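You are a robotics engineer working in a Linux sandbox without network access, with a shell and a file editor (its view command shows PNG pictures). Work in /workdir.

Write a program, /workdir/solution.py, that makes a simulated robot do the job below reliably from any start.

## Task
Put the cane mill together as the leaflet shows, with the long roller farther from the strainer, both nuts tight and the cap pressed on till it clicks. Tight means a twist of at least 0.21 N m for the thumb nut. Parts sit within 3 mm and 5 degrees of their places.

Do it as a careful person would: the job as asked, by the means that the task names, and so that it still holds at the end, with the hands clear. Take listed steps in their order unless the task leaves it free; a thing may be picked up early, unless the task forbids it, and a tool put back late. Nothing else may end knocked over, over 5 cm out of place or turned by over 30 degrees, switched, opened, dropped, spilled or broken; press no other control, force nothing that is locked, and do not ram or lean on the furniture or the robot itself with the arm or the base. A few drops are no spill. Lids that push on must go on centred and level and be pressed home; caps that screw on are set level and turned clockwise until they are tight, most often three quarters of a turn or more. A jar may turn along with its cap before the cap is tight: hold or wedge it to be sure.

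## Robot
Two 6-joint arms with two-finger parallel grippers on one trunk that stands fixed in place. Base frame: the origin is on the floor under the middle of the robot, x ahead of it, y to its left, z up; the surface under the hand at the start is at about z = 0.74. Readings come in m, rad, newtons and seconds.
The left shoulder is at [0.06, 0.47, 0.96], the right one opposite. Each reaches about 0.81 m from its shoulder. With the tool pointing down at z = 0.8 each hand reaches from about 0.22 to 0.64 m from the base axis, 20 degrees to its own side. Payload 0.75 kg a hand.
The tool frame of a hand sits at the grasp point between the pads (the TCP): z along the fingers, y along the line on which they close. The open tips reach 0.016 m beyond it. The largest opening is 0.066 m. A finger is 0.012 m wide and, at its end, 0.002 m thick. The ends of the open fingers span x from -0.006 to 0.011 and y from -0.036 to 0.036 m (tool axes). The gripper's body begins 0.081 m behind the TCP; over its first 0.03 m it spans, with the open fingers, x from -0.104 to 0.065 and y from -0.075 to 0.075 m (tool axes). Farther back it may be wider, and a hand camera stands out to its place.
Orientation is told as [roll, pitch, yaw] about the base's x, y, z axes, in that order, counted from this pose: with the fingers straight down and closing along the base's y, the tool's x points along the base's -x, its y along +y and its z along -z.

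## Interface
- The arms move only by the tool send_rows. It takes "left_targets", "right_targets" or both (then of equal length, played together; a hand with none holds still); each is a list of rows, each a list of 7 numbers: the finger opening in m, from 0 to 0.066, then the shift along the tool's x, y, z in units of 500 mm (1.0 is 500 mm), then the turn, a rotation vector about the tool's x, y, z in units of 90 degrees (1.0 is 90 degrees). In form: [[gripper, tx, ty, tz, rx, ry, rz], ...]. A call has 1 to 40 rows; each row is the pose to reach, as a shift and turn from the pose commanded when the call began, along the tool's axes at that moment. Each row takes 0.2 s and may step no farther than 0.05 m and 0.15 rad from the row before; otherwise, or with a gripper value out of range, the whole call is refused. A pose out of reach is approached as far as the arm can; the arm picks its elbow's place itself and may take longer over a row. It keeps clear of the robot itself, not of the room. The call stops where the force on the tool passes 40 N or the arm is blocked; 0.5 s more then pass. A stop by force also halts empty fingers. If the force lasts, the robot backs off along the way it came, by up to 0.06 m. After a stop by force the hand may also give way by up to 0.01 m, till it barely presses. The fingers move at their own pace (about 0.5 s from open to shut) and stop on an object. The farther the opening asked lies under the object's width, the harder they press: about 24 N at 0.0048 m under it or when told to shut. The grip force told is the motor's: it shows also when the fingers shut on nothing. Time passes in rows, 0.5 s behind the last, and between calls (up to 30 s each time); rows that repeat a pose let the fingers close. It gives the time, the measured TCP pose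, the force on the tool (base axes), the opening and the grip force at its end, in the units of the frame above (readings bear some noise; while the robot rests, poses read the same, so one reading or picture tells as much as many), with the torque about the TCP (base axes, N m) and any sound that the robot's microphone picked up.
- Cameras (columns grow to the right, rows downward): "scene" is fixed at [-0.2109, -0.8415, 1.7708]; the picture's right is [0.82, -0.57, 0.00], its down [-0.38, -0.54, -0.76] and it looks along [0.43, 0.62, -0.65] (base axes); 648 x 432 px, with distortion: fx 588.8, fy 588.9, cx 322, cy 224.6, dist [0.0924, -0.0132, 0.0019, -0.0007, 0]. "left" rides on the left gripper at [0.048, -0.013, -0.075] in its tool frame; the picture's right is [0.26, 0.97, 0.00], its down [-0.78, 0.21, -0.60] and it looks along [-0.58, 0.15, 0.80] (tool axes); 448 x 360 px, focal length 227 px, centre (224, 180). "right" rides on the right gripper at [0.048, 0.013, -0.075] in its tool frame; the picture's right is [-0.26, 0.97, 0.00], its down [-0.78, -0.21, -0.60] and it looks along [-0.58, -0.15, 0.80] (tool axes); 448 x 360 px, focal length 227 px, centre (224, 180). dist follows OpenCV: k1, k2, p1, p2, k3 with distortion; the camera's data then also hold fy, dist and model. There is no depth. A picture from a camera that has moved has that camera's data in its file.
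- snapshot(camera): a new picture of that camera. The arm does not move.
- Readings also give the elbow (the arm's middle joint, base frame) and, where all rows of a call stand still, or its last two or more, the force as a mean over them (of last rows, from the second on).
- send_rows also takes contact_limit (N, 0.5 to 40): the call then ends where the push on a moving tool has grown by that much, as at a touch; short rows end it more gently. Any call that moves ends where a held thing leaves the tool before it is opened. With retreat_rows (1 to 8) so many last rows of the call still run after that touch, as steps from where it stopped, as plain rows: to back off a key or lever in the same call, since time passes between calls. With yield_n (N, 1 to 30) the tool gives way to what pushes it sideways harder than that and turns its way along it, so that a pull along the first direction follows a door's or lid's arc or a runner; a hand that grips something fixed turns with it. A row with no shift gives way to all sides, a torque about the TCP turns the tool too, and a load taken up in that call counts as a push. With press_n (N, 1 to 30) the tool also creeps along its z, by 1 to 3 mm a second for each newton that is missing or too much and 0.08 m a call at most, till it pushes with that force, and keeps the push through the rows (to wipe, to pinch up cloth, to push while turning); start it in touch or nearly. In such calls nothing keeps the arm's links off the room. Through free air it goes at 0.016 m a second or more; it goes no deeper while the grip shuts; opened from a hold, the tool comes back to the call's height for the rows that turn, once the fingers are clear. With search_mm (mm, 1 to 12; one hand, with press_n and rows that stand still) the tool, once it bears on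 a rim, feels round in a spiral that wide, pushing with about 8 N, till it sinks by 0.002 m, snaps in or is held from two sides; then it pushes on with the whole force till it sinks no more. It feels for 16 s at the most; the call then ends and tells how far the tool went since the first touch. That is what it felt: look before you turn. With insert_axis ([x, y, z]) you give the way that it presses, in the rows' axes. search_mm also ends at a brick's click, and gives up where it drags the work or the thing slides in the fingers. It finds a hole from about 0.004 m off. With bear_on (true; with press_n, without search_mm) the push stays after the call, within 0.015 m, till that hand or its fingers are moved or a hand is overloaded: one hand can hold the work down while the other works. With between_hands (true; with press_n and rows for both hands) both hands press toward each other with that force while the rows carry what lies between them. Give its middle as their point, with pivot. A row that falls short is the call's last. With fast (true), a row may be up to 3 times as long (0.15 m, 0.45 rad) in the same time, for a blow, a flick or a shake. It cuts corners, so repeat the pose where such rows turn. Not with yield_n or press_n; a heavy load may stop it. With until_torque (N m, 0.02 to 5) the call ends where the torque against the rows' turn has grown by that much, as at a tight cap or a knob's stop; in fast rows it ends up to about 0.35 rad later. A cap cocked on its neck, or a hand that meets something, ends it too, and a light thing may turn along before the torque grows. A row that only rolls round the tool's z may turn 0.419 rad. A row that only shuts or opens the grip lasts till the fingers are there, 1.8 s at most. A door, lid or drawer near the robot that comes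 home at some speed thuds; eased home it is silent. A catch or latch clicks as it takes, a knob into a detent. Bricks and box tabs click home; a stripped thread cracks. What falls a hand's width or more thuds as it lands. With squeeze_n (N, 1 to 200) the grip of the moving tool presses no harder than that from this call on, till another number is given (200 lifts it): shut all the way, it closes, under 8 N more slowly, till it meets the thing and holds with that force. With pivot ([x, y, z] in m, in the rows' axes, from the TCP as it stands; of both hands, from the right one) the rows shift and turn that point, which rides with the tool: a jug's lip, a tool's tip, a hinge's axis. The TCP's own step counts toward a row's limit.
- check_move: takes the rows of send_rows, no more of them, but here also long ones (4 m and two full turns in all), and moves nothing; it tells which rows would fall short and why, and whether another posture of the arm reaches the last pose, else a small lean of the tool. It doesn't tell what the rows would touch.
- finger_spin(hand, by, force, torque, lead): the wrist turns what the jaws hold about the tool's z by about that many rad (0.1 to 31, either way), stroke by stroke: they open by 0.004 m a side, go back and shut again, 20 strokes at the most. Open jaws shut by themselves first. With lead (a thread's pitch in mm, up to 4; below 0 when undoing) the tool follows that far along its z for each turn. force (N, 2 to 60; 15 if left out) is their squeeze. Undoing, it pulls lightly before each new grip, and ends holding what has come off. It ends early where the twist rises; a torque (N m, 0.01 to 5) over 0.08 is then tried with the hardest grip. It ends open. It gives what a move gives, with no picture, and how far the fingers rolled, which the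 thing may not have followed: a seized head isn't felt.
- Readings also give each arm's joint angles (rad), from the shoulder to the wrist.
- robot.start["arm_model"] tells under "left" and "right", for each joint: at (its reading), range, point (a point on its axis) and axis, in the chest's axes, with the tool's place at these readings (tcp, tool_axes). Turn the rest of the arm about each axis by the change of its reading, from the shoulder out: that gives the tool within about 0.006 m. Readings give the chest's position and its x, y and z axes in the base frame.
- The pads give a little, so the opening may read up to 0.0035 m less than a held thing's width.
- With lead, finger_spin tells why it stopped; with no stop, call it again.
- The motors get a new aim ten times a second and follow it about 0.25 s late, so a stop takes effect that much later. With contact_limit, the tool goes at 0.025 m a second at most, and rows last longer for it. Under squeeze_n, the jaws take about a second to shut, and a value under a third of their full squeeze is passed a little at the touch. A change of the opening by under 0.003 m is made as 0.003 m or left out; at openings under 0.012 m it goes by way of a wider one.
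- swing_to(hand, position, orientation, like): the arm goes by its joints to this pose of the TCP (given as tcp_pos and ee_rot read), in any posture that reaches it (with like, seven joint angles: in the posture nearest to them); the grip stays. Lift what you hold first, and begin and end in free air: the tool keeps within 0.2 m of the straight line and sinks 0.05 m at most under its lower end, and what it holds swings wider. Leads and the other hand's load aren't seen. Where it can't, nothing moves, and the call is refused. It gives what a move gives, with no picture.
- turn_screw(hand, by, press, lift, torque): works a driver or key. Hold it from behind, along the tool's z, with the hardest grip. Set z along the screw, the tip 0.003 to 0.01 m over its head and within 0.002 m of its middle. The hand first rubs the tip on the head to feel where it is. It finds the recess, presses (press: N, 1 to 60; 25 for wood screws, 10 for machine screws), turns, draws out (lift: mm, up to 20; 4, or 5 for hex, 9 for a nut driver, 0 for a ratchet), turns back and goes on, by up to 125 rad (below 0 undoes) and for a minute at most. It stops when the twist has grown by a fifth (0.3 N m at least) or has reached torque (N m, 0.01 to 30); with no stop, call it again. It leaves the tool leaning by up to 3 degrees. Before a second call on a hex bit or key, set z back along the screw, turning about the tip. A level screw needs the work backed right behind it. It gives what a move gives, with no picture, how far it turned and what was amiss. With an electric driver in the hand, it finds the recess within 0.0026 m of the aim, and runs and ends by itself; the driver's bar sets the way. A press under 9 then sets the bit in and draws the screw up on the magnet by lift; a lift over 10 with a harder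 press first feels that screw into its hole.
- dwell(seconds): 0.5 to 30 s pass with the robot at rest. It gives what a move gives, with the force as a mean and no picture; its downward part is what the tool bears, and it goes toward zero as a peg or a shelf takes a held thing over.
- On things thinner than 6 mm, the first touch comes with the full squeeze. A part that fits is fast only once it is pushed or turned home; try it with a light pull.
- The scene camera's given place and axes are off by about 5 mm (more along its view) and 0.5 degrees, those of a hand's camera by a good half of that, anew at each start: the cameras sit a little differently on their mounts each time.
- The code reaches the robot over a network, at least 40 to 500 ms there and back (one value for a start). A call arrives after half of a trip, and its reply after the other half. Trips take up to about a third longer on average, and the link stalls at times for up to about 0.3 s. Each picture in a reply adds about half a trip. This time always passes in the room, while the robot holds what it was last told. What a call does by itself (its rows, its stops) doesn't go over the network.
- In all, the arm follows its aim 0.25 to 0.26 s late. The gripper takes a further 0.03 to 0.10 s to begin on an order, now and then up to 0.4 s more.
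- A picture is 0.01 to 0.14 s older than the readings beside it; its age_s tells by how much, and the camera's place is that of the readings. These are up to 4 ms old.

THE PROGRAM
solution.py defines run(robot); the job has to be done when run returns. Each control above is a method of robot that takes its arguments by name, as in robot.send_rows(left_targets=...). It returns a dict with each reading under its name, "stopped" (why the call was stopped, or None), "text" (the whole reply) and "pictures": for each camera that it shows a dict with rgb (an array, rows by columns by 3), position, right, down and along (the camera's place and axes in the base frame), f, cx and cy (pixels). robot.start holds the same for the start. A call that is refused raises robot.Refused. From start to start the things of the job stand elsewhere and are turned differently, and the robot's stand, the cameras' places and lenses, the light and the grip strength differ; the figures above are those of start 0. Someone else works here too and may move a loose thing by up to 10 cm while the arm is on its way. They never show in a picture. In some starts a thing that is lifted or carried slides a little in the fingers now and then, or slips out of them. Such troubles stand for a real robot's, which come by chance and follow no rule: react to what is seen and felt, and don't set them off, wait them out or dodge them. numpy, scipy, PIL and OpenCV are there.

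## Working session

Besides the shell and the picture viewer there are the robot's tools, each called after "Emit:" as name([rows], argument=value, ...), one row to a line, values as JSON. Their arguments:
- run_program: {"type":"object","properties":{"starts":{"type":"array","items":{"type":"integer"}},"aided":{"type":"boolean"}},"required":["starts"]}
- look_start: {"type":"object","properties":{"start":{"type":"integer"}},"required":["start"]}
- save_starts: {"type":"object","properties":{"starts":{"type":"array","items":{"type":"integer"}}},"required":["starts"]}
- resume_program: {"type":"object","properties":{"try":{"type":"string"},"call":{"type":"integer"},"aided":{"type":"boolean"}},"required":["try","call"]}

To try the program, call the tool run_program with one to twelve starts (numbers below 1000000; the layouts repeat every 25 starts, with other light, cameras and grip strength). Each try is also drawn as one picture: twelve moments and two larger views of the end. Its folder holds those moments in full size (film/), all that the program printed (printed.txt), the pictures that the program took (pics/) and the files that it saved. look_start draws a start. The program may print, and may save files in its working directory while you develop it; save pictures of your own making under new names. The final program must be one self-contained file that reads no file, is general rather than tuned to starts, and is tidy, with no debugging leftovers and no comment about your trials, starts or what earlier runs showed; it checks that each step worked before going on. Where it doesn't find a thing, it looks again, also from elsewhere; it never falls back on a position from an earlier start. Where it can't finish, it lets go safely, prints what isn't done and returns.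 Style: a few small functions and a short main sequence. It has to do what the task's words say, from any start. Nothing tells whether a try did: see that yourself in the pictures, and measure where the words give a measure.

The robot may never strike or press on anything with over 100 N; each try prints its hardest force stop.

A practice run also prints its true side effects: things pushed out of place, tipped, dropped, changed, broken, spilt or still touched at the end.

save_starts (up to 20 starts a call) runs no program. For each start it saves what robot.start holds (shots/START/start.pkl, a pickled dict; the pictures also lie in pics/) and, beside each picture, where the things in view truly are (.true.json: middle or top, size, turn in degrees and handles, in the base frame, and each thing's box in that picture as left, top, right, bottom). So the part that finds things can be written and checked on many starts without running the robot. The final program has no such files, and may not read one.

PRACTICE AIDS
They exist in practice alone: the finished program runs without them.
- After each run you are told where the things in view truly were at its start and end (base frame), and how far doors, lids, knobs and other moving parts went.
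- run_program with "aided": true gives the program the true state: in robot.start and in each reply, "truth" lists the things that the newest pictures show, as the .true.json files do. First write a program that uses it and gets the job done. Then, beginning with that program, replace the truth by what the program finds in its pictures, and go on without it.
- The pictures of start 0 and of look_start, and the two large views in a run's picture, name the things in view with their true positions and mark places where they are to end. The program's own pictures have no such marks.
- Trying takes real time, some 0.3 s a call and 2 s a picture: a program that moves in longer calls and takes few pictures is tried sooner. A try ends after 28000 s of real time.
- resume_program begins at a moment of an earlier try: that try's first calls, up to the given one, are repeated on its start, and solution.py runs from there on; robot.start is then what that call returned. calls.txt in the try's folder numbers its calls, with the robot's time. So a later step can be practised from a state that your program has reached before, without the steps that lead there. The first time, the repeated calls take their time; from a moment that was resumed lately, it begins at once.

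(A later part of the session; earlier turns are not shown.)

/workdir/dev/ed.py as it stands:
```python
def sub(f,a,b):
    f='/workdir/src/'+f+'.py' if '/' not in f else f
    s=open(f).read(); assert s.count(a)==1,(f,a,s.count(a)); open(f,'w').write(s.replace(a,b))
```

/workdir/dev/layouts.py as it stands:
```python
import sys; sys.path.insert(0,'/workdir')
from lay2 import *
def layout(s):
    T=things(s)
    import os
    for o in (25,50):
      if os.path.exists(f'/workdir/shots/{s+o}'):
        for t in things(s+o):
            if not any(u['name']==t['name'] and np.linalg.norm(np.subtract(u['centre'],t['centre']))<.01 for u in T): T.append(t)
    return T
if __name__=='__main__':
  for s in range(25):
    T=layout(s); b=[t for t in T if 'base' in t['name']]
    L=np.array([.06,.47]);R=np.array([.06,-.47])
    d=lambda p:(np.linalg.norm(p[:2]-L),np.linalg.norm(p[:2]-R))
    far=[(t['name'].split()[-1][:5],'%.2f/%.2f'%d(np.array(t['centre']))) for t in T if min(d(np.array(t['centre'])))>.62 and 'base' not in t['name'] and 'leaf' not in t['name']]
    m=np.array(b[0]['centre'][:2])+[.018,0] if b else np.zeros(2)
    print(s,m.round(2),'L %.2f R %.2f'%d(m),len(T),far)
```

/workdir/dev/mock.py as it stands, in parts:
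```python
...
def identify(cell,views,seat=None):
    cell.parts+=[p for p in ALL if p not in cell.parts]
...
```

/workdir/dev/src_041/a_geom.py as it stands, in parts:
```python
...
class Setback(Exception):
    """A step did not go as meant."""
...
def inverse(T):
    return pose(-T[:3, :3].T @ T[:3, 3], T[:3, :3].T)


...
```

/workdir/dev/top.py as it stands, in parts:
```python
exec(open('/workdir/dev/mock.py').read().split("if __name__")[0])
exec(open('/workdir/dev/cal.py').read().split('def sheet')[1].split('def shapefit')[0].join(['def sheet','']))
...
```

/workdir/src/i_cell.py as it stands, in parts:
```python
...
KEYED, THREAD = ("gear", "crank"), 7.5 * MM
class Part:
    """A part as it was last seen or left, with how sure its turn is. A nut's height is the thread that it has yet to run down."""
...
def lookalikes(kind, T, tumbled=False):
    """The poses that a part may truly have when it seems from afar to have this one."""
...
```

```bash
cd /workdir; python - <<'E'
import sys; sys.path.insert(0,'dev')
from ed import sub
sub('m_steps','for T in lookalikes(part.kind, place)]','for T in lookalikes(part.kind, place, part.tumbled)]')
sub('m_steps','''        raise Setback(f"the {part.kind} is not in its seat")
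''','''        raise Setback(f"the {part.kind} is not in its seat")
    if T[2, 2] < 0:
        part.pose, part.seat = part.pose @ inverse(place) @ T, None
        raise Setback(f"the {part.kind} is upside down")
''')
sub('n_nuts','''(T - self.place)[2, 3]
        if height > THREAD + 0.004:''','''(T - self.place)[2, 3] - 0.001
        if height > THREAD + 0.004:''')
sub('n_nuts','abs(height + 0.0013 - nut.height)','abs(height - nut.height)')
E
cat dev/mock.py dev/all.sh; cat src/f_arm.py
```

```text
exec(open('/workdir/dev/src.py').read()); exec(open('/workdir/dev/world.py').read())
import os, traceback, resource
from layouts import layout
np.set_printoptions(precision=1,suppress=True,linewidth=200)
LOG=[]
def P(*a): LOG.append(' '.join(map(str,a)))
def mm(d): return np.round(np.asarray(d) * 1e3, 1)
def note(*a): pass
def truth(*a): pass
def extra(r): return ''
class Mock:
    class Refused(Exception): pass
    def __init__(s,start):
        s.start=start; s.state={k:v for k,v in start.items() if k not in('pictures','arm_model')}; s.cmd={}; s.q={}; s.t=0; s.calls=0; s.pics=0; s.width=.03; s.low=(1,'')
    def bind(s,cell):
        s.cell=cell; s.arms={a.side:a for a in cell.arms}
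        for a in cell.arms: s.q[a.side]=a.q.copy(); s.cmd[a.side]=a.forward(a.q)
    def send_rows(s,**k):
        side='left' if 'left_targets' in k else 'right'; rows=np.array(k[side+'_targets']); a=s.arms[side]; assert 1<=len(rows)<=40,len(rows); assert np.isfinite(rows).all()
        prev=np.eye(4); q=s.q[side]; s.calls+=1; qs=[]
        for r in rows:
            D=pose(r[1:4]*.5,rot(r[4:]*np.pi/2)); g=difference(D,prev); prev=D
            if np.linalg.norm(g[:3])>.05 or np.linalg.norm(g[3:])>.15 or not 0<=r[0]<=.066: raise s.Refused('row %s'%g)
            c=a.backward(s.cmd[side]@D)
            if np.isnan(c).any(): P('!! unreachable row'); continue
            c=q+wrap(c-q)
            if np.any(c<a.limits[:,0]) or np.any(c>a.limits[:,1]): P('!! limit',c.round(2))
            if np.abs(c-q).max()>.35: P('!! jump',(c-q).round(2))
            new=np.clip(q,c+a.slack(q,np.ones(6)),c+a.slack(q,-np.ones(6)))
            if new[1]<q[1] and a.moment(q,a.burden)>10.5:
                if q[1]-new[1]>.03: P('!! overloaded %.1f by %.2f'%(a.moment(q,a.burden),q[1]-new[1]))
                new[1]=q[1]
            q=new; qs.append(q)
        if s.terrain is not None and qs:
            balls=gripper_balls(a.width) if s.load is None else np.r_[gripper_balls(a.width),load_balls(s.load)]
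            gap=a.clearance(s.terrain,np.array([a.true_pose(x) for x in qs]),balls); 
            if gap[2:].min(initial=1)<min(.004,gap[0]-.001): P('!! close',mm(gap.min()),gap.argmin(),len(gap))
        s.cmd[side]=s.cmd[side]@prev; s.q[side]=q; T=a.forward(q); s.t+=.2*len(rows)+.8
        j=np.zeros(7); j[JOINTS]=q*a.signs
        nut=[p for p in s.cell.parts if p.kind=='nut' and p.seat and p.height<.0003 and np.linalg.norm(p.pose[:3,3]-T[:3,3])<.04]
        s.state.update({side+'_tcp_pos':T[:3,3],side+'_ee_rot':Rotation.from_matrix(T[:3,:3]@FINGERS_DOWN).as_euler('xyz'),side+'_joint angles':j,
            side+'_gripper_width':rows[-1,0] if rows[-1,0]>0 else s.width,side+'_wrist_torque':[0,0,.5 if nut else .1],'stopped':None,'text':'click' if s.pressing else '','time_s':round(s.t)})
        return dict(s.state)
    def snapshot(s,camera):
        a=s.arms[camera]; C=a.forward(s.q[camera])@a.given_mount; s.t+=1; s.pics+=1
        return {'pictures':{camera:{**s.start['pictures'][camera],'position':C[:3,3],'right':C[:3,0],'down':C[:3,1],'along':C[:3,2]}}}
    terrain=None; pressing=False
def fit(shape,guess,views,doubt,*a,**k): return guess,.8,300
def find_mount(arm,p): arm.mount=arm.given_mount.copy()
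_carry,_travel,_inspect,_press,_secure=carry,Cell.travel,inspect,press,secure
def carry(cell,plan): R.width=plan.grip.width; _carry(cell,plan)
def secure(cell,part): R.width=.03; _secure(cell,part)
def travel(self,arm,T,terrain,load=None,**k):
    R.terrain,R.load=terrain,load
    try: _travel(self,arm,T,terrain,load,**k)
    finally: R.terrain=None
Cell.travel=travel
Cell.sight_turn=lambda self,view,part,seen,cover: seen@inverse(self.mill)@part.pose
def inspect(cell,arm,part):
    place,T=_inspect(cell,arm,part)
    if part.kind=='bush' and not hasattr(part,'seen'): part.seen=1; T=raised(T,.003)
    return place,raised(T,part.height) if part.kind=='nut' else T
def press(*a): R.pressing=True; _press(*a); R.pressing=False
def identify(cell,views,seat=None):
    cell.parts+=[p for p in ALL if p not in cell.parts]
def world(cell,s):
    if os.path.exists(f'/workdir/dev/worlds/world{s}.pkl'):
        cell.mill,parts,fx,cell.table,errs=pickle.load(open(f'/workdir/dev/worlds/world{s}.pkl','rb')); cell.fixtures=[Shape(*f) for f in fx]; cell.parts=[Part(*p) for p in parts]
    else:
        T=layout(s)+([dict(name='cane mill base',centre=[.502,.05,.8],yaw=0)] if not any('base' in t['name'] for t in layout(s)) else []); cell.mill,parts,others=from_truth([t for t in T if t['name']!='leaflet']); cell.parts=[Part(k,T) for k,T,_ in parts]; cell.fixtures=others+[LEAFLET.at(pose([*(np.array(t['centre'][:2])-[.096,0]),TABLE_Z])) for t in T if t['name']=='leaflet']
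    places = np.array([part.pose[:2, 3] for part in cell.parts] + [cell.mill[:2, 3]])
    cell.area = np.maximum(places.min(0), [0.25, -0.5]), np.minimum(places.max(0), [0.58, 0.5])
MOST_SETBACKS=1
def print(*a,**k):
    import builtins
    if len(a)>1 or not a[0][0].islower(): builtins.print(*a,**k)
def start(s):
    global R,ALL
    R=Mock(pickle.load(open(f'/workdir/shots/{s}/start.pkl','rb'))); cell=Cell(R); R.bind(cell); LOG.clear()
    return cell
if __name__=='__main__':
  for s in map(int,[a for a in sys.argv[1:] if a[0]!='-']):
    cell=start(s); t0=time.process_time(); out=[]
    try:
        for arm in cell.arms: look_round(cell,arm)
        world(cell,s); ALL=list(cell.parts); m=cell.mill; cell.mill=None
        n=[len(look_closely(cell,arm,apply(m,.05*UP),MILL_VIEWS)) for arm in cell.arms[::-1]]; cell.mill=m
        out.append(f'survey {R.t:.0f}s views {n} missing {cell.missing()}')
        for seat in SEATS:
            if not cell.loose(seat.kind): P('none'); continue
            if not fill(cell,seat):
                out.append('FAILED '+seat.kind); p=cell.loose(seat.kind)[0]; p.pose,p.seat=cell.goals(seat)[0],seat; cell.hold=None
                for a in cell.arms: a.burden=0
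        withdraw(cell)
    except Exception: out.append(traceback.format_exc()[-900:])
    open(f'/tmp/mock{s}.txt','w').write('\n'.join(LOG))
    print('##',s,*out,'sim %.0f calls %d pics %d cpu %.0f MB %d'%(R.t,R.calls,R.pics,time.process_time()-t0,resource.getrusage(0).ru_maxrss//1024))
    last=''; told=set()
    for l in LOG:
        if l.startswith('====='): last=l[6:]; told=set()
        if l[:8] in told: continue
        told.add(l[:8])
        if l.startswith(('!!','SETBACK')) or (l.startswith('=====') and ('RELAY' in l or float(l.split('score ')[1][:4])<.4 or '-v' in sys.argv)): print('  ',l[:150] if l[0]=='=' else l[:60]+' @'+last[:20])
    sys.stdout.flush()
export OMP_NUM_THREADS=1 OPENBLAS_NUM_THREADS=1
cd /workdir; echo "$@" | tr ' ' '\n' | timeout 570 xargs -P2 -I{} sh -c 'python dev/mock.py {} > /tmp/out{}.txt 2>&1'
for s in "$@"; do cut -c1-170 /tmp/out$s.txt | sed 's/survey.*missing \[\]//; s/calls.*cpu/cpu/'; done

# ---------------------------------------------------------------- moving an arm

OPEN = 0.066
PAD = np.array([3.5, 0, 11]) * MM
ROW_SHIFT, ROW_TURN, MOST_ROWS, SETTLING_ROWS = 0.049, 0.147, 40, 3
STIFFNESS, STRAIN_SHARES = np.array([43, 265, 227, 40, 37, 10]), np.array([1, 1, 0.85, 1, 0.6, 0])
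RUNG, RUNGS = 0.02, (0, 1, 3, 5, 8, 11, 14)
# The elbow's angle when it is straight, the least that it is ever sent to, and the least that it lifts to.
STRAIGHT_ELBOW, LEAST_BEND, LIFTING_BEND = 0.2, 0.33, 0.4
REVERSAL_COSTS = np.array([3, 20, 14, 0, 0, 0])


def bent(q, least):
    """The joint angles with the elbow bent by this much at least, and the tool about where it was."""
    return q + max(least - q[2], 0) * np.array([0, -0.5, 1, 0, -0.5, 0])


class Arm(Linkage):
    """Moves the tool to true poses, allowing for the slack that friction leaves in each joint."""

    def __init__(self, robot, side):
        super().__init__(robot.start, side)
        self.robot, self.opening, self.burden, self.clicked = robot, OPEN, 0.0, False
        self.read(robot.start)
        self.heading, self.wanted, self.aim = np.zeros(6), self.q, self.q

    def read(self, reply):
        self.reply, self.q = reply, self.angles(reply)
        self.width = reply[self.side + "_gripper_width"]

    @property
    def tool(self):
        return self.true_pose(self.q)

    def slack(self, q, heading):
        """How far the joints stay from their aim while they turn this way."""
        lever = self.loads(q)
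        middle = np.array([0, 0.044 * lever[1], 0.018 * lever[2], 0, 0.001, 0])
        play = np.array([0.0018, 0.002 + 0.033 * lever[1], 0.0063, 0.0013, 0.0028, 0.0024])
        sag = -self.jacobian(q)[2] * self.burden / STIFFNESS
        return middle + sag - heading * (play + np.abs(sag) * [0, 0.49, 0.2, 0.1, 0.1, 0])

    def heading_for(self, q):
        heading = np.where(np.abs(q - self.wanted) > 0.0003, np.sign(q - self.wanted), self.heading)
        return np.maximum(heading, [-1, 1 if self.burden and self.steepest > -np.inf else -1, -1, -1, -1, -1])

    def steps(self, start, end, pace):
        """Joint angles from start to end, no more than a part of a row's length apart."""
        gap = difference(self.forward(end), self.forward(start))
        most = np.where(np.arange(6) == 2, 0.25 * np.clip(min(start[2], end[2]) - STRAIGHT_ELBOW, 0.1, 0.8), 0.2)
        count = 1 + int(max(np.linalg.norm(gap[:3]) / ROW_SHIFT, np.linalg.norm(gap[3:]) / ROW_TURN, *np.abs(end - start) / most) / pace)
        while True:
            angles = np.linspace(start, end, count + 1)
            poses = [self.forward(q) for q in angles]
            gaps = np.array([difference(a, b) for a, b in zip(poses, poses[1:])]).reshape(-1, 2, 3)
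            if np.all(np.linalg.norm(gaps, axis=2) < [ROW_SHIFT, ROW_TURN]):
                return list(angles[1:])
            count += 1

    def send(self, aims, openings, **options):
        origin = inverse(self.forward(self.aim))
        shifts = [origin @ self.forward(aim) for aim in aims]
        rows = [[opening, *T[:3, 3] / 0.5, *rotvec(T) / (np.pi / 2)] for opening, T in zip(openings, shifts)]
        try:
            self.read(self.robot.send_rows(**{self.side + "_targets": np.array(rows, float).tolist()}, **options))
        except self.robot.Refused as refusal:
            raise Setback(f"a move was refused: {refusal}") from None
        self.aim, self.opening = aims[-1], openings[-1]
        self.clicked |= any(sound in str(self.reply.get("heard")) for sound in ("click", "snap"))
        if "heard" in self.reply["text"]: P('HEARD', extra(self.reply))  # dbg
        stopped = self.reply["stopped"] or ("the arm fell short" if "out of reach" in self.reply["text"] else None)
        if self.q[2] < STRAIGHT_ELBOW - 0.04:
            stopped = self.refold()
        if stopped:
            P('STOPPED', stopped, extra(self.reply))  # dbg
            self.heading, self.wanted, self.aim = np.zeros(6), self.q, self.q
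        return stopped

    def refold(self):
        """Brings an elbow that has swung past straight back to its usual side."""
        q = bent(self.q, 0.6) - [0, 0.04, 0, 0, 0, 0]
        T = self.forward(q)
        orientation = Rotation.from_matrix(T[:3, :3] @ FINGERS_DOWN.T).as_euler("xyz")
        with contextlib.suppress(self.robot.Refused):
            self.read(self.robot.swing_to(hand=self.side, position=T[:3, 3].tolist(), orientation=orientation.tolist(),
                                          like=np.insert(q * self.signs, 2, 0).tolist()))
        return "the elbow swung past straight"

    def follow(self, path, opening=None, pace=0.8, free=True, **options):
        """Goes through joint readings. In free air, the readings at the end correct the aim."""
        aims, opening = [self.aim], self.opening if opening is None else opening
        for q in path:
            q = bent(q, LEAST_BEND)
            self.heading = self.heading_for(q)
            taut = self.wanted - self.slack(self.wanted, self.heading)
            if np.abs(taut - aims[-1]).max() > 0.012:
                aims += self.steps(aims[-1], taut, 1.0)
            aims += self.steps(aims[-1], q - self.slack(q, self.heading), pace)
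            self.wanted = q
        aims += aims[-1:] * SETTLING_ROWS
        for first in range(1, len(aims), MOST_ROWS):
            batch = aims[first:first + MOST_ROWS]
            if stopped := self.send(batch, [opening] * len(batch), **options):
                raise Setback(stopped)
        if free:
            self.relax()

    def glide(self, T, opening=None, step=0.02, **options):
        """Goes straight to a true pose."""
        start = self.true_pose(self.wanted)
        gap = difference(T, start)
        count = 1 + int(max(np.linalg.norm(gap[:3]) / step, np.linalg.norm(gap[3:]) / 0.1))
        return self.follow([self.readings_for(moved(start, gap[:3] * t, gap[3:] * t)) for t in np.arange(1, count + 1) / count],
                           opening, **options)

    @property
    def steepest(self):
        """The least angle that the shoulder can rise to. Overloaded, it can only hold and sink."""
        return self.q[1] if self.moment(self.q + self.misreading(self.q), self.burden) > SHOULDER_TORQUE else -np.inf

    def column(self, q):
        """Readings from q upward, a rung apart: straight up where the arm can, else in the shoulder's arc or the elbow's."""
        path, steepest = [q], self.steepest
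        while len(path) <= RUNGS[-1]:
            T = self.true_pose(q)
            higher = self.backward(raised(T, RUNG)) - self.misreading(q)
            if self.ease(higher) < -0.15 or higher[2] < min(q[2], LIFTING_BEND + 0.05) or (self.burden and higher[1] > q[1] - 0.008):
                higher = self.levelled(q - [0, RUNG / 0.55, 0, 0, 0, 0], T[2, :3])
            if higher[1] < steepest:
                higher = self.levelled(np.r_[q[:2], np.clip(q[2] - RUNG / 0.25, LIFTING_BEND, q[2]), q[3:]], T[2, :3])
            path.append(q := higher if self.ease(higher) > min(self.ease(q), -0.3) else q)
        return path

    def crossing(self, start, end, level):
        """Readings from start to end. An overloaded shoulder rises first; a load is kept level."""
        corner = np.r_[start[0], end[1], start[2:]] if self.burden and end[1] < start[1] else start
        legs = [np.linspace(a, b, int(np.ceil(np.abs(b - a).max() / 0.06)) + 1)[1:] for a, b in ((start, corner), (corner, end))]
        path, ups = np.concatenate(legs + [[end]]), [self.true_pose(q)[2, :3] for q in (start, end)]
        return [self.levelled(q, up) if level else q for q, up in zip(path, unit(np.linspace(*ups, len(path))))]

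    def risks(self, path, terrain, balls):
        """What each step of a path risks by closeness, by a joint's end, or by an overloaded shoulder having to rise."""
        path = np.array(path)
        stalls = (np.diff(path[:, 1], prepend=path[0, 1]) < -0.005) & (self.moment(path, self.burden) > SHOULDER_TORQUE + 0.3)
        ends = np.any((path < self.limits[:, 0]) | (path > self.limits[:, 1] + 0.02), 1)
        return 5 * np.exp(-self.clearance(terrain, np.array([self.true_pose(q) for q in path]), balls) / 0.008) + 10 * (stalls | ends)

    def route(self, T, terrain, load, rungs):
        """The way to a tool pose that risks least, crossing over at one of these rungs: its risk, its rise and crossing, and its descent."""
        balls = gripper_balls(OPEN) if load is None else np.r_[gripper_balls(self.width), load_balls(load)]
        up, down, ways = self.column(self.q), self.column(self.readings_for(T)), []
        up_risks, down_risks = (np.minimum(risks, 1 + 9 * (risks > 10)) + 0.05 for risks in
                                (self.risks(up, terrain, balls), self.risks(down[::-1], terrain, balls)[::-1]))
        for i, j in itertools.product(rungs, rungs):
            risk = up_risks[:i + 1].sum() + down_risks[:j + 1].sum()
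            if all(risk < way[0] for way in ways):
                across = self.crossing(up[i], down[j], load is not None)
                ways.append((risk + self.risks(across, terrain, balls).sum(), up[1:i + 1] + across, down[:j][::-1]))
        return min(ways, key=lambda way: way[0])

    def nearest(self, T, point, moving, leeway):
        """The readings that bring a point of the tool closest to its place in pose T by these joints, and the misfit."""
        q, scale = self.wanted, 1 / np.array([0.00025] * 3 + [leeway[0], *leeway])
        for _ in range(4):
            gap = difference(T @ pose(point), self.true_pose(q) @ pose(point)) * scale
            J = self.jacobian(q + self.misreading(q), point) * scale[:, None] * moving
            q = q + np.linalg.solve(J.T @ J + 4 * np.eye(6), J.T @ gap)
        return q, gap @ gap

    def nudge(self, T, point=PAD, leeway=(0.008, 0.02), opening=None, free=True):
        """A short, exact move of a point of the tool. The tool leans and turns a little rather than let a big joint turn back."""
        choices = []
        for big in itertools.product((1, 0), repeat=3):
            q, misfit = self.nearest(T, point, np.r_[big, 1, 1, 1], leeway)
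            heading = self.heading_for(q)
            rising = 1e5 if q[1] < min(self.steepest, self.wanted[1]) - 0.0003 else 40 * (heading[1] < 0)
            choices.append((misfit + sum(big) + rising + (heading != self.heading) @ REVERSAL_COSTS, q))
        q = min(choices, key=lambda choice: choice[0])[1]
        count = 1 + int(np.linalg.norm(T[:3, 3] - self.true_pose(self.wanted)[:3, 3]) / 0.003)
        return self.follow(np.linspace(self.wanted, q, count + 1)[1:], opening, free=free)

    def swayed(self, aim, point, shifts):
        """The aim changed so that the wrist shifts a point of the tool by each of these level shifts."""
        J = self.jacobian(self.q + self.misreading(self.q), point)[:2, 3:5]
        aims = np.tile(aim, (len(shifts), 1))
        aims[:, 3:5] += np.asarray(shifts)[:, :2] @ J @ np.linalg.inv(J.T @ J + 0.001 * np.eye(2))
        return list(aims)

    def wiggle(self, size, point):
        """Rubs a point of the tool about, quickly along the arm and slowly across it, where the arm is softer."""
        phase, outward = np.linspace(0, 2 * np.pi, 33)[1:, None], about(2, self.q[0])
        shifts = (size + 0.001) * np.sin(8 * phase) * outward[:, 0] + 2 * size * np.sin(phase) * outward[:, 1]
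        aims = self.swayed(self.aim, point, shifts) + [self.aim] * SETTLING_ROWS
        return self.send(aims, [self.opening] * len(aims))

    def lean(self, force, point, sways=()):
        """Bears straight down with a point of the tool by straining each joint as that force would, and eases off.

        Meanwhile the wrist sways that point by these level shifts. Gives the tool's pose under the load.
        """
        strain = self.jacobian(self.q + self.misreading(self.q), point)[2] * -force / STIFFNESS * STRAIN_SHARES
        self.heading = np.where(np.abs(strain) > 0.004, np.sign(strain), self.heading)
        rest = self.q - self.slack(self.q, self.heading)
        aims = self.steps(self.aim, rest, 1) + list(np.linspace(rest, rest + strain, 3 + int(force / 4))[1:])
        for aim in self.swayed(aims[-1], point, sways) if len(sways) else []:
            aims += list(np.linspace(aims[-1], aim, 4)[1:]) + [aim]
        aims += aims[-1:] * SETTLING_ROWS
        self.send(aims, [self.opening] * len(aims))
        pressed = self.tool
        P('  lean', force, self.reply.get(self.side + '_mean force'), extra(self.reply))  # dbg
        aims = list(np.linspace(self.aim, self.q - self.slack(self.q, self.heading), 4)[1:])
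        self.send(aims, [self.opening] * len(aims))
        self.wanted = self.q
        return pressed

    def relax(self):
        """Takes the pose that the tool has come to as the one wanted."""
        self.wanted, self.aim = self.q, self.q - self.slack(self.q, self.heading)

    def grip(self, opening, rows=3):
        self.send([self.aim] * rows, [opening] * rows)

    def view(self, picture, q):
        view = View(picture, self.mount)
        view.mask = finger_mask(view, self.width)
        view.arm, view.q, view.camera = self, q, self.true_pose(q) @ self.mount
        view.picture = picture  # dbg
        return view

    def snapshot(self):
        picture = self.robot.snapshot(camera=self.side)["pictures"][self.side]
        self.q = self.sharpened(self.q, camera_pose(picture) @ inverse(self.given_mount))
        return picture, self.q

    def look(self):
        return self.view(*self.snapshot())
```

```bash
cd /workdir; python - <<'E'
import sys; sys.path.insert(0,'dev')
from ed import sub
sub('/workdir/dev/mock.py',"'text':'click' if s.pressing else ''","'text':'','heard':'snap' if s.pressing else None")
sub('/workdir/dev/mock.py',"seen,cover: seen","seen,cover=None: seen")
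sub('/workdir/dev/mock.py',"def identify(cell,views,seat=None)","def identify(cell,views,seat=None,around=None)")
sub('/workdir/dev/mock.py',"cell.parts=[Part(*p) for p in parts]","cell.parts=[Part(*p[:2]) for p in parts]")
E
cat dev/src.py; sh dev/all.sh 0 1 2 3 4 5 6 7 8 9 10 11 12
```

```text
import glob,sys,pickle,time,json
sys.path.insert(0,'/workdir/dev')
for f in sorted(glob.glob('/workdir/src/*.py')): exec(compile(open(f).read(),f,'exec'))
np.set_printoptions(precision=2,suppress=True,linewidth=200)
## 0  FAILED gear FAILED gear sim 2650 cpu 80 MB 260
   ===== nut right RELAY score 0.18 w 30.0 from [600.9  -9.4 738.1] tilts [44, 44] t 184
## 1  FAILED gear FAILED gear sim 2464 cpu 67 MB 260
## 2  FAILED gear FAILED gear sim 2445 cpu 88 MB 260
   ===== short roller right RELAY score 0.61 w 15.6 from [640.1 -35.8 741. ] tilts [48, 48] t 457
## 3  FAILED gear FAILED gear sim 2770 cpu 89 MB 260
   ===== bridge left RELAY score 0.82 w 48.0 from [385.7 197.2 740.7] tilts [1, 0] t 625
## 4  FAILED gear FAILED gear sim 2451 cpu 180 MB 260
   ===== gear right RELAY score 0.41 w 26.0 from [629.9  -8.7 739.9] tilts [54, 54] t 183
   ===== gear right RELAY score 0.42 w 26.0 from [629.9  -8.7 739.9] tilts [54, 54] t 245
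   ===== gear right RELAY score 0.44 w 26.0 from [629.9  -8.7 739.9] tilts [54, 54] t 251
   ===== gear right RELAY score 0.45 w 26.0 from [629.9  -8.7 739.9] tilts [54, 54] t 257
   ===== gear right RELAY score 0.45 w 26.0 from [629.9  -8.7 739.9] tilts [52, 52] t 263
   ===== gear right RELAY score 0.47 w 26.0 from [629.9  -8.7 739.9] tilts [56, 56] t 271
   ===== gear right RELAY score 0.44 w 26.0 from [629.9  -8.7 739.9] tilts [54, 54] t 278
   ===== gear right RELAY score 0.49 w 26.0 from [629.9  -8.7 739.9] tilts [54, 54] t 284
   ===== gear right RELAY score 0.50 w 26.0 from [629.9  -8.7 739.9] tilts [54, 54] t 291
   ===== gear right RELAY score 0.50 w 26.0 from [629.9  -8.7 739.9] tilts [56, 56] t 297
   ===== gear right RELAY score 0.51 w 26.0 from [629.9  -8.7 739.9] tilts [56, 56] t 303
   ===== gear right RELAY score 0.56 w 26.0 from [629.9  -8.7 739.9] tilts [54, 54] t 309
   ===== gear right RELAY score 0.53 w 26.0 from [629.9  -8.7 739.9] tilts [50, 50] t 315
   ===== gear right RELAY score 0.56 w 26.0 from [629.9  -8.7 739.9] tilts [56, 56] t 323
   ===== gear right RELAY score 0.53 w 26.0 from [629.9  -8.7 739.9] tilts [53, 53] t 330
   ===== gear right RELAY score 0.53 w 26.0 from [629.9  -8.7 739.9] tilts [54, 54] t 338
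   ===== gear right RELAY score 0.30 w 26.0 from [629.9  -8.7 739.9] tilts [56, 56] t 2057
   ===== gear right RELAY score 0.30 w 26.0 from [629.9  -8.7 739.9] tilts [56, 56] t 2067
   ===== gear right RELAY score 0.32 w 26.0 from [629.9  -8.7 739.9] tilts [56, 56] t 2090
   ===== gear right RELAY score 0.31 w 26.0 from [629.9  -8.7 739.9] tilts [56, 56] t 2114
   ===== gear right RELAY score 0.33 w 26.0 from [629.9  -8.7 739.9] tilts [56, 56] t 2138
   ===== gear right RELAY score 0.33 w 26.0 from [629.9  -8.7 739.9] tilts [54, 54] t 2161
   ===== gear right RELAY score 0.34 w 26.0 from [629.9  -8.7 739.9] tilts [54, 54] t 2187
   ===== gear right RELAY score 0.37 w 26.0 from [629.9  -8.7 739.9] tilts [56, 56] t 2216
   ===== gear right RELAY score 0.42 w 26.0 from [629.9  -8.7 739.9] tilts [56, 56] t 2240
   ===== gear right RELAY score 0.38 w 26.0 from [629.9  -8.7 739.9] tilts [56, 56] t 2264
## 5  FAILED gear FAILED gear sim 2423 cpu 78 MB 260
## 6  FAILED gear FAILED gear sim 2391 cpu 71 MB 259
## 7  FAILED gear FAILED gear sim 2322 cpu 63 MB 259
## 8  FAILED gear FAILED gear sim 2711 cpu 72 MB 258
## 9  FAILED gear FAILED gear sim 2530 cpu 70 MB 259
   ===== bridge left RELAY score 0.75 w 33.0 from [453. 323. 740.] tilts [0, 0] t 616
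## 10  FAILED gear FAILED gear sim 2635 cpu 71 MB 259
```

```bash
cd /workdir; sed -i 's/^def find_mount(arm,p)/def lookalikes(kind,T,tumbled=False): return [T]\ndef find_mount(arm,p)/' dev/mock.py; sh dev/all.sh 0 1 3 4 6 9 11 12 13 14 15 16
```

```text
## 0  sim 1739 cpu 46 MB 260
   ===== nut right RELAY score 0.18 w 30.0 from [600.9  -9.4 738.1] tilts [44, 44] t 184
## 1  sim 1832 cpu 42 MB 260
## 3  sim 1854 cpu 52 MB 260
   ===== bridge left RELAY score 0.82 w 48.0 from [385.7 197.2 740.7] tilts [1, 0] t 625
## 4  sim 1751 cpu 49 MB 260
   ===== gear right RELAY score 0.41 w 26.0 from [629.9  -8.7 739.9] tilts [54, 54] t 183
## 6  sim 1694 cpu 43 MB 258
## 9  sim 1811 cpu 47 MB 258
   ===== bridge left RELAY score 0.75 w 33.0 from [453. 323. 740.] tilts [0, 0] t 616
## 11  sim 2089 cpu 84 MB 262
   !! close 2.7 2 5 @short roller right s
   ===== long roller left RELAY score 0.70 w 47.5 from [554.9 110.5 752.6] tilts [44, 15] t 240
   ===== bridge left RELAY score 0.79 w 48.0 from [486.3 312.6 740.2] tilts [0, 0] t 657
   ===== nut left RELAY score 0.91 w 30.0 from [409.9 310.3 738.7] tilts [10, 10] t 1515
## 12  sim 1836 cpu 57 MB 260
   ===== long roller left RELAY score 0.84 w 47.5 from [676.5 146.5 739.2] tilts [35, 35] t 538
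   ===== guide left RELAY score 0.68 w 4.0 from [639.1  53.  741.1] tilts [41, 41] t 638
## 13  FAILED guide sim 2243 cpu 214 MB 259
   ===== guide left RELAY score 0.67 w 52.0 from [610.   -4.3 740. ] tilts [60, 60] t 585
   ===== guide left RELAY score 0.77 w 52.0 from [521.8 131.5 740. ] tilts [10, 10] t 622
   ===== guide left RELAY score 0.77 w 4.0 from [565.5 177.  740. ] tilts [20, 20] t 653
   ===== guide left RELAY score 0.77 w 4.0 from [565.6 177.  740. ] tilts [20, 20] t 686
   ===== guide left RELAY score 0.77 w 4.0 from [565.6 177.  740. ] tilts [20, 20] t 713
   ===== guide left RELAY score 0.77 w 4.0 from [565.6 177.  740. ] tilts [20, 20] t 739
   ===== guide left RELAY score 0.77 w 4.0 from [565.6 177.  740. ] tilts [20, 20] t 766
   ===== guide left RELAY score 0.77 w 4.0 from [565.6 177.  740. ] tilts [20, 20] t 793
   ===== guide left RELAY score 0.77 w 4.0 from [565.6 177.  740. ] tilts [20, 20] t 819
   ===== guide left RELAY score 0.77 w 4.0 from [565.6 177.  740. ] tilts [20, 20] t 846
   ===== guide left RELAY score 0.77 w 4.0 from [565.6 177.  740. ] tilts [20, 20] t 872
   ===== guide left RELAY score 0.77 w 4.0 from [565.6 177.  740. ] tilts [20, 20] t 899
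   ===== guide left RELAY score 0.77 w 4.0 from [565.6 177.  740. ] tilts [20, 20] t 926
   ===== guide left RELAY score 0.77 w 4.0 from [565.6 177.  740. ] tilts [20, 20] t 952
   ===== guide left RELAY score 0.77 w 4.0 from [565.6 177.  740. ] tilts [20, 20] t 979
   ===== guide left RELAY score 0.77 w 4.0 from [565.6 177.  740. ] tilts [20, 20] t 1005
   ===== guide left RELAY score 0.77 w 4.0 from [565.6 177.  740. ] tilts [20, 20] t 1032
   ===== guide left RELAY score 0.77 w 4.0 from [565.6 177.  740. ] tilts [20, 20] t 1059
   ===== guide left RELAY score 0.77 w 4.0 from [565.6 177.  740. ] tilts [20, 20] t 1085
   ===== guide left RELAY score 0.77 w 4.0 from [565.6 177.  740. ] tilts [20, 20] t 1112
## 14  sim 1898 cpu 44 MB 259
## 15  sim 1778 cpu 43 MB 259
## 16  sim 1667 cpu 41 MB 259
```

```bash
cd /workdir; sh dev/all.sh 17 18 19 20 21 22 23 24 | head -60; cat src/g_plan.py
```

```text
## 17  sim 1688 cpu 44 MB 258
## 18  sim 2104 cpu 85 MB 261
   ===== short roller left RELAY score 0.54 w 47.5 from [583.7 100.8 762.4] tilts [32, 30] t 242
   ===== guide right RELAY score 0.87 w 4.0 from [ 587.  -178.8  741. ] tilts [20, 20] t 456
   ===== bridge left RELAY score 0.00 w 48.0 from [397.  279.3 742.1] tilts [0, 0] t 686
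   ===== bridge right RELAY score 0.68 w 33.0 from [356.2  85.  740. ] tilts [35, 35] t 806
## 19  FAILED bridge sim 2027 cpu 70 MB 262
   ===== short roller left RELAY score 0.59 w 15.6 from [680.9  85.5 739.6] tilts [53, 53] t 245
   !! limit [-0.5  0.7  0.9 -0.5  2.2  2.4] @guide left seat scor
   SETBACK no bridge is within reach @guide left seat scor
## 20  FAILED guide sim 1810 cpu 42 MB 260
   SETBACK no guide is within reach @long roller left sea
## 21  sim 1930 cpu 59 MB 260
   !! limit [-0.8  0.8  0.8 -0.1  2.2 -0.1] @guide left seat scor
   ===== bridge left RELAY score 0.67 w 48.0 from [567.7 404.5 736.5] tilts [0, 0] t 626
## 22  sim 1859 cpu 39 MB 258
## 23  sim 1785 cpu 39 MB 258
   !! overloaded 12.6 by 0.03 @long roller left sea
## 24  FAILED bridge sim 1828 cpu 58 MB 261
   ===== long roller left RELAY score 0.20 w 47.5 from [540.8 178.1 755.8] tilts [11, 80] t 511
   SETBACK no bridge is within reach @guide left seat scor


# ---------------------------------------------------------------- choosing grasps and carries

HEADINGS = 24
TILTS = (-48, -40, -30, -15, 0, 10, 20, 28, 35, 41, 47, 53, 60, 70, 80, 90)
FALLEN_TILTS, FROM_BELOW, FAR_TILTS = (*TILTS, -90, -75, -60, 105, 120), range(120, 241, 15), (-44, -40, *range(36, 60, 2))


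class Grip:
    """A way to hold a part: where the fingertips end on it and its width there (mm), at which tilts and from which sides (degrees)."""

    def __init__(self, tips, width, tilts, sides=(0,), cost=0.0, inside=False):
        self.width, self.opening, self.inside = width * MM, min(OPEN, (width + 12) * MM), inside
        tilt, heading = (angles.ravel() for angles in np.meshgrid(np.radians(tilts), np.radians(sides)))
        self.tools = np.array([pose(np.array(tips) * MM - axes @ PAD, axes) for axes in aimed(heading, tilt)])
        self.tools = raised(self.tools, 0.005 * (np.cos(tilt) + np.sign(np.cos(tilt) + 0.3) * np.abs(np.sin(tilt))))
        self.costs = cost + 0.2 * np.abs(wrap(tilt - 0.2, np.pi))


ROLLER_GRIPS = [Grip((0, 0, 50), 47.5, FALLEN_TILTS), Grip((0, 0, 84), 15.6, FALLEN_TILTS, cost=0.3)]
GRIPS = {
    "bush": [Grip((0, 0, 8.5), 31.5, FALLEN_TILTS), Grip((0, 0, 13), 31.5, FAR_TILTS, cost=1),
             Grip((0, 0, 10), 23.4, FROM_BELOW), Grip((0, 0, 17.5), 31.5, FROM_BELOW, cost=0.1)],
    "strainer": [Grip((0, 0, 27), 12, FALLEN_TILTS), Grip((0, 0, 33), 12, FAR_TILTS, cost=1),
                 Grip((0, 0, 16), 41, (105, -105, *FROM_BELOW), cost=0.3)],
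    LONG: ROLLER_GRIPS,
    SHORT: ROLLER_GRIPS,
    "guide": [Grip((15, 0, 66), 52, FALLEN_TILTS, (0, 180)), Grip((15, 0, 72.5), 4, TILTS, (90, 270), 0.2),
              Grip((15, 0, 72), 52, range(44, 80, 3), (0, 180), 1)],
    "bridge": [Grip((0, 0, 1.5), 48, TILTS, (90,)), Grip((0, 0, 3), 33, (-20, -10, 0, 10, 20, 28, 35, 41, 47), cost=0.6, inside=True)],
    "nut": [Grip((0, 0, 5), 30, FALLEN_TILTS), Grip((0, 0, 11), 30, FAR_TILTS, cost=1), Grip((0, 0, 14.5), 30, FROM_BELOW)],
    "gear": [Grip((0, 0, 12), 26, TILTS, range(0, 90, 15)), Grip((0, 0, 16), 26, FAR_TILTS, range(0, 90, 5), 1),
             Grip((0, 0, 10), 60.6, (90, 105, *FROM_BELOW), (0, 30, 60), 0.3)],
    "crank": [Grip((45, 0, 1.2), 16.6, TILTS, (0, 180)), Grip((106.9, 0, 30), 21.2, TILTS, range(0, 360, 15), 1)],
    "cap": [Grip((0, 0, 4), 24.4, FALLEN_TILTS), Grip((0, 0, 10), 24.4, FAR_TILTS, cost=1), Grip((0, 0, 12), 24.4, FROM_BELOW)],
}
SYMMETRY = {"guide": 1, "crank": 1, "bridge": 2, "gear": 4}


def spins(T, count):
    return T @ np.array([pose(yaw=2 * np.pi * k / count) for k in range(count)])


def turns_of(kind, T, count=3 * HEADINGS):
    """The poses in which a part fills the same room as in T; so many of them if it is round."""
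    return spins(T, SYMMETRY.get(kind, count))


def merits(arm, terrain, tools, opening, rise, most=1):
    """How well the arm reaches each tool pose from above and keeps clear there: 1 is well, under 0 not at all."""
    merit = np.minimum(arm.ease(arm.backward(tools)), arm.ease(arm.backward(raised(tools, rise))) + 0.15)
    merit = np.minimum(merit, most - 1.5 * np.abs(tools[:, 2, 1]))
    near = np.flatnonzero(merit > -0.2)
    if len(near):
        merit[near] = np.minimum(merit[near], (arm.clearance(terrain, tools[near], gripper_balls(opening)) + 0.002) / 0.011)
    return merit


@functools.cache
def fitting(kind, grip, up):
    """Which of a grip's tool poses can come down on the part without touching it, when this direction of it points up."""
    T = pose([0, 0, TABLE_Z + 0.4], Rotation.align_vectors([UP], [up])[0].as_matrix())
    balls = BODY_BALLS if grip.inside else gripper_balls(grip.opening)
    return Terrain([SHAPES[kind].at(T)], (-0.24, -0.24), (320, 320)).clearance(T @ grip.tools, balls) > 0.002


def grasp_merits(arm, terrain, kind, grip, poses, rise=0.03, wanted=True):
    """The merit of each of a grip's tool poses (columns) with the part in each of these poses (rows)."""
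    tools = poses[:, None] @ grip.tools
    sound = (np.abs(tools[..., 2, 1]) < 0.6) & (tools[..., 2, 2] < 0.1) & wanted
    for row in np.flatnonzero(sound.any(1)):
        sound[row] &= fitting(kind, grip, tuple(np.round(poses[row, 2, :3] * 20)))
    merit = np.full(sound.shape, -1.0)
    merit[sound] = merits(arm, terrain, tools[sound], grip.opening, rise)
    return merit


Plan = collections.namedtuple("Plan", "score ease part arm grip tool start goal seat")


class Carries:
    """The best carry of a part from each of some starts (rows) to each of some goals (columns), which are a seat's or on the table.

    An overloaded shoulder must not have to rise for it.
    """

    def __init__(self, cell, part, starts, goals, seat=None):
        self.cell, self.part, self.starts, self.goals, self.seat, self.ways = cell, part, starts, goals, seat, []
        self.scores, self.picks = np.full((len(starts), len(goals)), -1.0), np.zeros((len(starts), len(goals)), int)
        self.terrain, (drop, rise, hover) = cell.terrain(part), heights_at(seat)
        for arm, grip in itertools.product(cell.arms, GRIPS[part.kind]):
            here, there = self.ends(arm, grip, [(starts, 0.03), (raised(goals, drop), rise - drop)])
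            for k in np.flatnonzero((here.max(0) > 0) & (there.max(0) > 0)):
                first, last = arm.backward(starts @ grip.tools[k]), arm.backward(raised(goals, hover) @ grip.tools[k])
                steepest = np.where(arm.moment(first, WEIGHTS.get(part.kind, 0)) > SHOULDER_TORQUE - 0.3, first[:, 1], -9)
                worst = np.minimum(np.minimum.outer(here[:, k], there[:, k]), (last[:, 1] - steepest[:, None]) / 0.04)
                bonus = 0.3 * np.exp(-grip.costs[k] / 0.3) + 0.1 * np.exp(-np.abs(first[:, None, 3] - last[:, 3]) / 2) + cell.whim()
                score = np.minimum(worst, 1 - 0.5 * grip.costs[k].clip(0, 1)) + 0.1 * np.add.outer(here[:, k], there[:, k])
                score = np.where(worst > 0, score + bonus * np.minimum(1, 2 * worst), -1)
                self.picks[score > self.scores] = len(self.ways)
                self.scores = np.maximum(self.scores, score)
                self.ways.append((here[:, k], arm, grip, grip.tools[k]))

    def ends(self, arm, grip, sides):
        """The grasps' merits at the starts and at the goals. Where there are many poses, only the likely grasps are judged."""
        found, wanted = {}, True
        for side in np.argsort([len(poses) for poses, _ in sides]):
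            found[side] = grasp_merits(arm, self.terrain, self.part.kind, grip, *sides[side], wanted)
            worth = found[side].max(0) - 0.01 * grip.costs
            wanted = (worth > 0) & (np.argsort(np.argsort(-worth)) < 10 + 3000 // len(sides[1 - side][0]))
        return found[0], found[1]

    def hazard(self, plan):
        """What a heavy part risks on its way, as the arm cannot lift it freely."""
        ghost = copy.copy(plan.arm)
        ghost.burden, ghost.width, ghost.q = WEIGHTS[plan.part.kind], plan.grip.width, plan.arm.readings_for(plan.start @ plan.tool)
        end = raised(plan.goal @ plan.tool, self.seat.rise if self.seat else 0)
        return max(ghost.route(end, self.terrain, SHAPES[plan.part.kind].at(inverse(plan.tool)), RUNGS[1:])[0] - 3, 0) / 20

    def best(self, scores):
        """The plan for the goal that scores best once its hazard is taken off, if any is left."""
        plans = []
        for goal in peaks(np.c_[self.goals[:, :2, 3], 0.05 * self.goals[:, :2, 0]], scores, 25):
            if all(plan.score < scores[goal] for plan in plans):
                start = self.scores[:, goal].argmax()
                eases, *way = self.ways[self.picks[start, goal]]
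                plan = Plan(scores[goal], eases[start], self.part, *way, self.starts[start], self.goals[goal], self.seat)
                plans.append(plan._replace(score=plan.score - self.hazard(plan)) if self.part.kind in WEIGHTS else plan)
        return best_of(plans)


def best_of(plans):
    return max((plan for plan in plans if plan and plan.score > 0), key=lambda plan: plan.score, default=None)


def heights_at(seat):
    """The heights over a goal from and to which the hand has to reach, and that at which a heavy part arrives."""
    return (seat.drop - 0.0025, seat.rise, 0.07 * (seat.kind in WEIGHTS)) if seat else (0.0, 0.03, 0.0)


def plan_direct(cell, part, seat):
    carries = Carries(cell, part, turns_of(part.kind, part.pose), cell.goals(seat), seat)
    return carries.best(carries.scores.max(0))


def plan_relay(cell, part, seat):
    """A carry to a free spot from which the seat can be reached, or toward one; a fallen part is turned as far upright as can be."""
    handy, count = (), SYMMETRY.get(part.kind, HEADINGS)
    for tilt in (0, 90, 105, 180) if tilt_of(part.pose) > 0.5 else (0,):
        spots = cell.spots(part, np.radians(tilt))
        if not len(spots):
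            continue
        onward = Carries(cell, part, spots, cell.goals(seat), seat).scores.max(1)
        if tilt == 0:
            alike = np.c_[spots[:, :2, 3], np.rint(np.arctan2(spots[:, 1, 0], spots[:, 0, 0]) * HEADINGS / (2 * np.pi)) % (HEADINGS // count)]
            groups = np.unique(alike, axis=0, return_inverse=True)[1].ravel()
            onward = ndimage.maximum(onward, groups, np.arange(groups.max() + 1))[groups]
            handy = np.unique(spots[onward > 0.7 * onward.max(), :2, 3], axis=0)
        if not len(handy):
            return None
        carries = Carries(cell, part, turns_of(part.kind, part.pose), spots)
        first = carries.scores.max(0)
        away = np.linalg.norm(spots[:, None, :2, 3] - handy, axis=2).min(1) + 0.1 * np.linalg.norm(spots[:, :2, 3] - part.pose[:2, 3], axis=1)
        scores = 0.3 * np.minimum(first, 0.8) + 0.7 * np.clip(onward, 0, 1) * np.clip(10 * first, 0, 1) + 0.3 * np.exp(-away / 0.15)
        plan = carries.best(scores * (first > 0))
        P(' relay', tilt, len(spots), 'first %.2f onward %.2f' % (first[scores.argmax()], onward[scores.argmax()]), plan and (round(plan.score, 2), mm(plan.goal[:2, 3])))  # dbg
        if plan:
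            spot = np.abs(spots - plan.goal).sum((1, 2)).argmin()
            return plan._replace(score=max(0.75 * min(first[spot], onward[spot], plan.score), 0.02 * plan.score))
    return None


def shut_in(cell, part):
    """Whether a loose part will be hard to reach by its turn, with the mill built up in front of it."""
    turn = max(index for index, seat in enumerate(SEATS) if seat.kind == part.kind)
    terrain = Terrain([STAND, BASE.at(cell.mill)] + cell.fixtures + [SHAPES[seat.kind].at(cell.mill @ seat.place) for seat in SEATS[:turn]])
    return turn > 4 and all(grasp_merits(arm, terrain, part.kind, grip, turns_of(part.kind, part.pose)).max() < 0.4
                            for arm in cell.arms for grip in GRIPS[part.kind])


def plan_ahead(cell, seat):
    """While the mill is still low, a carry that fetches a part out from behind it."""
    parts = [part for part in cell.parts if seat is SEATS[0] and cell.setbacks < 4 and shut_in(cell, part)]
    return best_of(plan_relay(cell, part, next(seat for seat in SEATS[5:] if seat.kind == part.kind)) for part in parts)


def choose(cell, seat):
    """The best next carry toward filling a seat. A part that has fallen into the mill goes first; one that is in the way is moved."""
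    loose = cell.loose(seat.kind)
    for parts in ([part for part in loose if cell.on_mill(part)], loose):
        plan = best_of(plan_direct(cell, part, seat) for part in parts)
        if not plan or plan.score < 0.5:
            plan = best_of([plan] + [plan_relay(cell, part, seat) for part in parts])
        if plan:
            return plan
    raise Setback(f"no {seat.kind} is within reach")
```

```bash
cd /workdir; cat src/e_kin.py | sed -n 1,128p | grep -n -A12 "def ease\|def moment\|def clearance\|SHOULDER_T" | head -70; grep -E "relay|=====|risk" /tmp/mock13.txt | sed -n '/guide/,$p' | head -12; grep -E "relay|=====|SETB" /tmp/mock20.txt | head -20;  grep -E "relay|=====|SETB" /tmp/mock24.txt | head -20
```

```text
6:SHOULDER_TORQUE = 9.9
7-
8-
9-def camera_pose(picture):
10-    axes = np.array([picture["right"], picture["down"], picture["along"]]).T
11-    return pose(picture["position"], Rotation.from_matrix(axes).as_matrix())
12-
13-
14-def tool_pose(reply, side):
15-    return pose(reply[side + "_tcp_pos"], Rotation.from_euler("xyz", reply[side + "_ee_rot"]).as_matrix() @ FINGERS_DOWN)
16-
17-
18-class Linkage:
--
74:    def ease(self, q):
75-        """How far a posture is from the joints' ends and from a straight elbow or wrist: 1 is far, 0 is there."""
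76-        ends = (np.minimum(q - self.errors[:6] - self.limits[:, 0], self.limits[:, 1] + self.errors[:6] - q) - END_MARGINS).min(-1)
77-        return np.nan_to_num(np.minimum.reduce([ends / 0.15, (q[..., 2] - 0.36) / 0.5, (q[..., 4] - 0.12) / 0.35]), nan=-1)
78-
79-    def elbow_and_wrist(self, q):
80-        lift = about(2, q[..., 0]) @ about(1, q[..., 1])
81-        elbow = self.shoulder + lift @ self.upper
82-        return elbow, elbow + (lift @ about(1, q[..., 2]))[..., 2] * self.fore
83-
84:    def clearance(self, terrain, tools, balls):
85-        """The least gap (m) between the terrain and the forearm or the balls that ride with the tool, for each tool pose."""
86-        elbow, wrist = self.elbow_and_wrist(np.nan_to_num(self.backward(tools)))
87-        forearm = wrist[:, None] + (elbow - wrist)[:, None] * np.linspace(0.08, 0.5, 6)[:, None]
88-        return np.minimum(terrain.clearance(tools, balls), terrain.gaps(forearm).min(1) - 0.032)
89-
90:    def moment(self, q, burden):
91-        """The torque (N m) of the arm's weight and its burden (N) about the shoulder."""
92-        elbow, wrist = self.elbow_and_wrist(q)
93-        hand = (about(2, q[..., 0]) @ about(1, q[..., 1] + q[..., 2]) @ about(2, q[..., 3]) @ about(1, q[..., 4]))[..., 2] * self.hand
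94-        levers = 8 * (elbow - self.shoulder) + (11.5 + burden) * (wrist - self.shoulder) + (3.5 + burden) * hand
95-        return np.sum(levers * about(2, q[..., 0])[..., 0], -1)
96-
97-    def jacobian(self, q, point=(0, 0, 0)):
98-        """The shift of a point that rides with the tool, and the tool's turn, for a turn of each joint."""
99-        frames = np.array(self.frames(q))
100-        axes = np.einsum("nij,nj->ni", frames[:6, :3, :3], JOINT_AXES)
101-        return np.c_[np.cross(axes, apply(frames[-1], point) - frames[:6, :3, 3]), axes].T
102-
===== guide left RELAY score 0.67 w 52.0 from [610.   -4.3 740. ] tilts [60, 60] t 585
 travel risk 2.7 14 8
 travel risk 1.3 22 3
 relay 0 1382 first 1.32 onward 1.02 (np.float64(1.22), array([565.5, 177. ]))
===== guide left RELAY score 0.77 w 52.0 from [521.8 131.5 740. ] tilts [10, 10] t 622
 travel risk 0.5 17 3
 travel risk 0.9 5 1
 relay 0 1382 first 1.32 onward 1.02 (np.float64(1.23), array([565.5, 177. ]))
===== guide left RELAY score 0.77 w 4.0 from [565.5 177.  740. ] tilts [20, 20] t 653
 travel risk 0.4 33 1
 travel risk 0.7 3 1
 relay 0 1382 first 1.32 onward 1.02 (np.float64(1.23), array([565.5, 177. ]))
 relay 0 313 first 0.15 onward 1.36 None
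===== bush left seat score 1.49 w 31.5 from [316.  66. 740.] tilts [28, 28] t 235
===== bush left seat score 1.52 w 31.5 from [345. 463. 740.] tilts [20, 20] t 305
===== strainer right seat score 1.56 w 12.0 from [ 348. -223.  740.] tilts [20, 20] t 188
===== short roller left seat score 1.50 w 47.5 from [342. 148. 740.] tilts [28, 28] t 391
===== long roller left seat score 1.11 w 15.6 from [545. 483. 740.] tilts [20, 20] t 509
 relay 0 740 first -1.00 onward 0.96 None
SETBACK no guide is within reach
 relay 0 740 first -1.00 onward 1.41 None
SETBACK no guide is within reach
===== bridge left seat score 1.08 w 48.0 from [485. 304. 740.] tilts [35, 35] t 610
===== bush left seat score 1.52 w 31.5 from [ 351. -108.  740.] tilts [28, 28] t 683
===== bush right seat score 1.47 w 31.5 from [ 455. -171.  740.] tilts [35, 35] t 457
===== nut left seat score 1.59 w 30.0 from [400. 286. 740.] tilts [10, 10] t 774
===== nut right seat score 1.46 w 30.0 from [ 648. -129.  740.] tilts [35, 35] t 864
===== gear right seat score 1.38 w 26.0 from [ 560. -361.  740.] tilts [53, 53] t 1525
===== gear right seat score 1.46 w 26.0 from [ 426. -323.  740.] tilts [35, 35] t 1582
===== crank right seat score 0.72 w 21.2 from [ 513.5 -243.9  740. ] tilts [70, 70] t 1648
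===== cap left seat score 1.49 w 24.4 from [393.  13. 740.] tilts [20, 20] t 1737
===== bush right seat score 1.52 w 31.5 from [ 468.8 -394.6  738.7] tilts [28, 28] t 183
===== bush right seat score 1.46 w 31.5 from [ 339.5 -338.4  739. ] tilts [28, 28] t 316
===== strainer right seat score 1.35 w 12.0 from [645.9 -96.2 740.3] tilts [35, 35] t 394
===== short roller left seat score 1.40 w 47.5 from [314.2 271.7 739.1] tilts [47, 47] t 239
 relay 0 888 first 0.32 onward 1.18 (np.float64(0.62), array([404.2, 148.7]))
===== long roller left RELAY score 0.20 w 47.5 from [540.8 178.1 755.8] tilts [11, 80] t 511
===== long roller left seat score 1.04 w 15.6 from [404.3 148.8 740. ] tilts [35, 35] t 555
===== guide left seat score 0.93 w 52.0 from [445.1 369.1 740.2] tilts [61, 60] t 607
 relay 0 327 first 0.31 onward 1.09 None
SETBACK no bridge is within reach
 relay 0 327 first 0.33 onward 1.12 None
SETBACK no bridge is within reach
===== bush left seat score 1.46 w 31.5 from [436.3 246.4 739.7] tilts [41, 41] t 718
===== bush left seat score 1.15 w 31.5 from [467.2 154.2 739.7] tilts [53, 53] t 807
===== nut left seat score 1.51 w 30.0 from [366.4  -8.9 739.5] tilts [20, 20] t 869
===== nut right seat score 1.58 w 30.0 from [ 342.4 -126.   739.1] tilts [10, 10] t 902
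===== gear right seat score 1.48 w 26.0 from [ 344.3 -436.3  738.9] tilts [35, 35] t 1548
===== gear right seat score 1.55 w 26.0 from [ 579.6 -360.1  738. ] tilts [20, 20] t 1618
===== crank right seat score 1.15 w 16.6 from [ 509.2 -318.5  739.2] tilts [20, 20] t 1670
===== cap right seat score 1.17 w 24.4 from [ 674.8 -382.2  737.5] tilts [28, 28] t 1753
```

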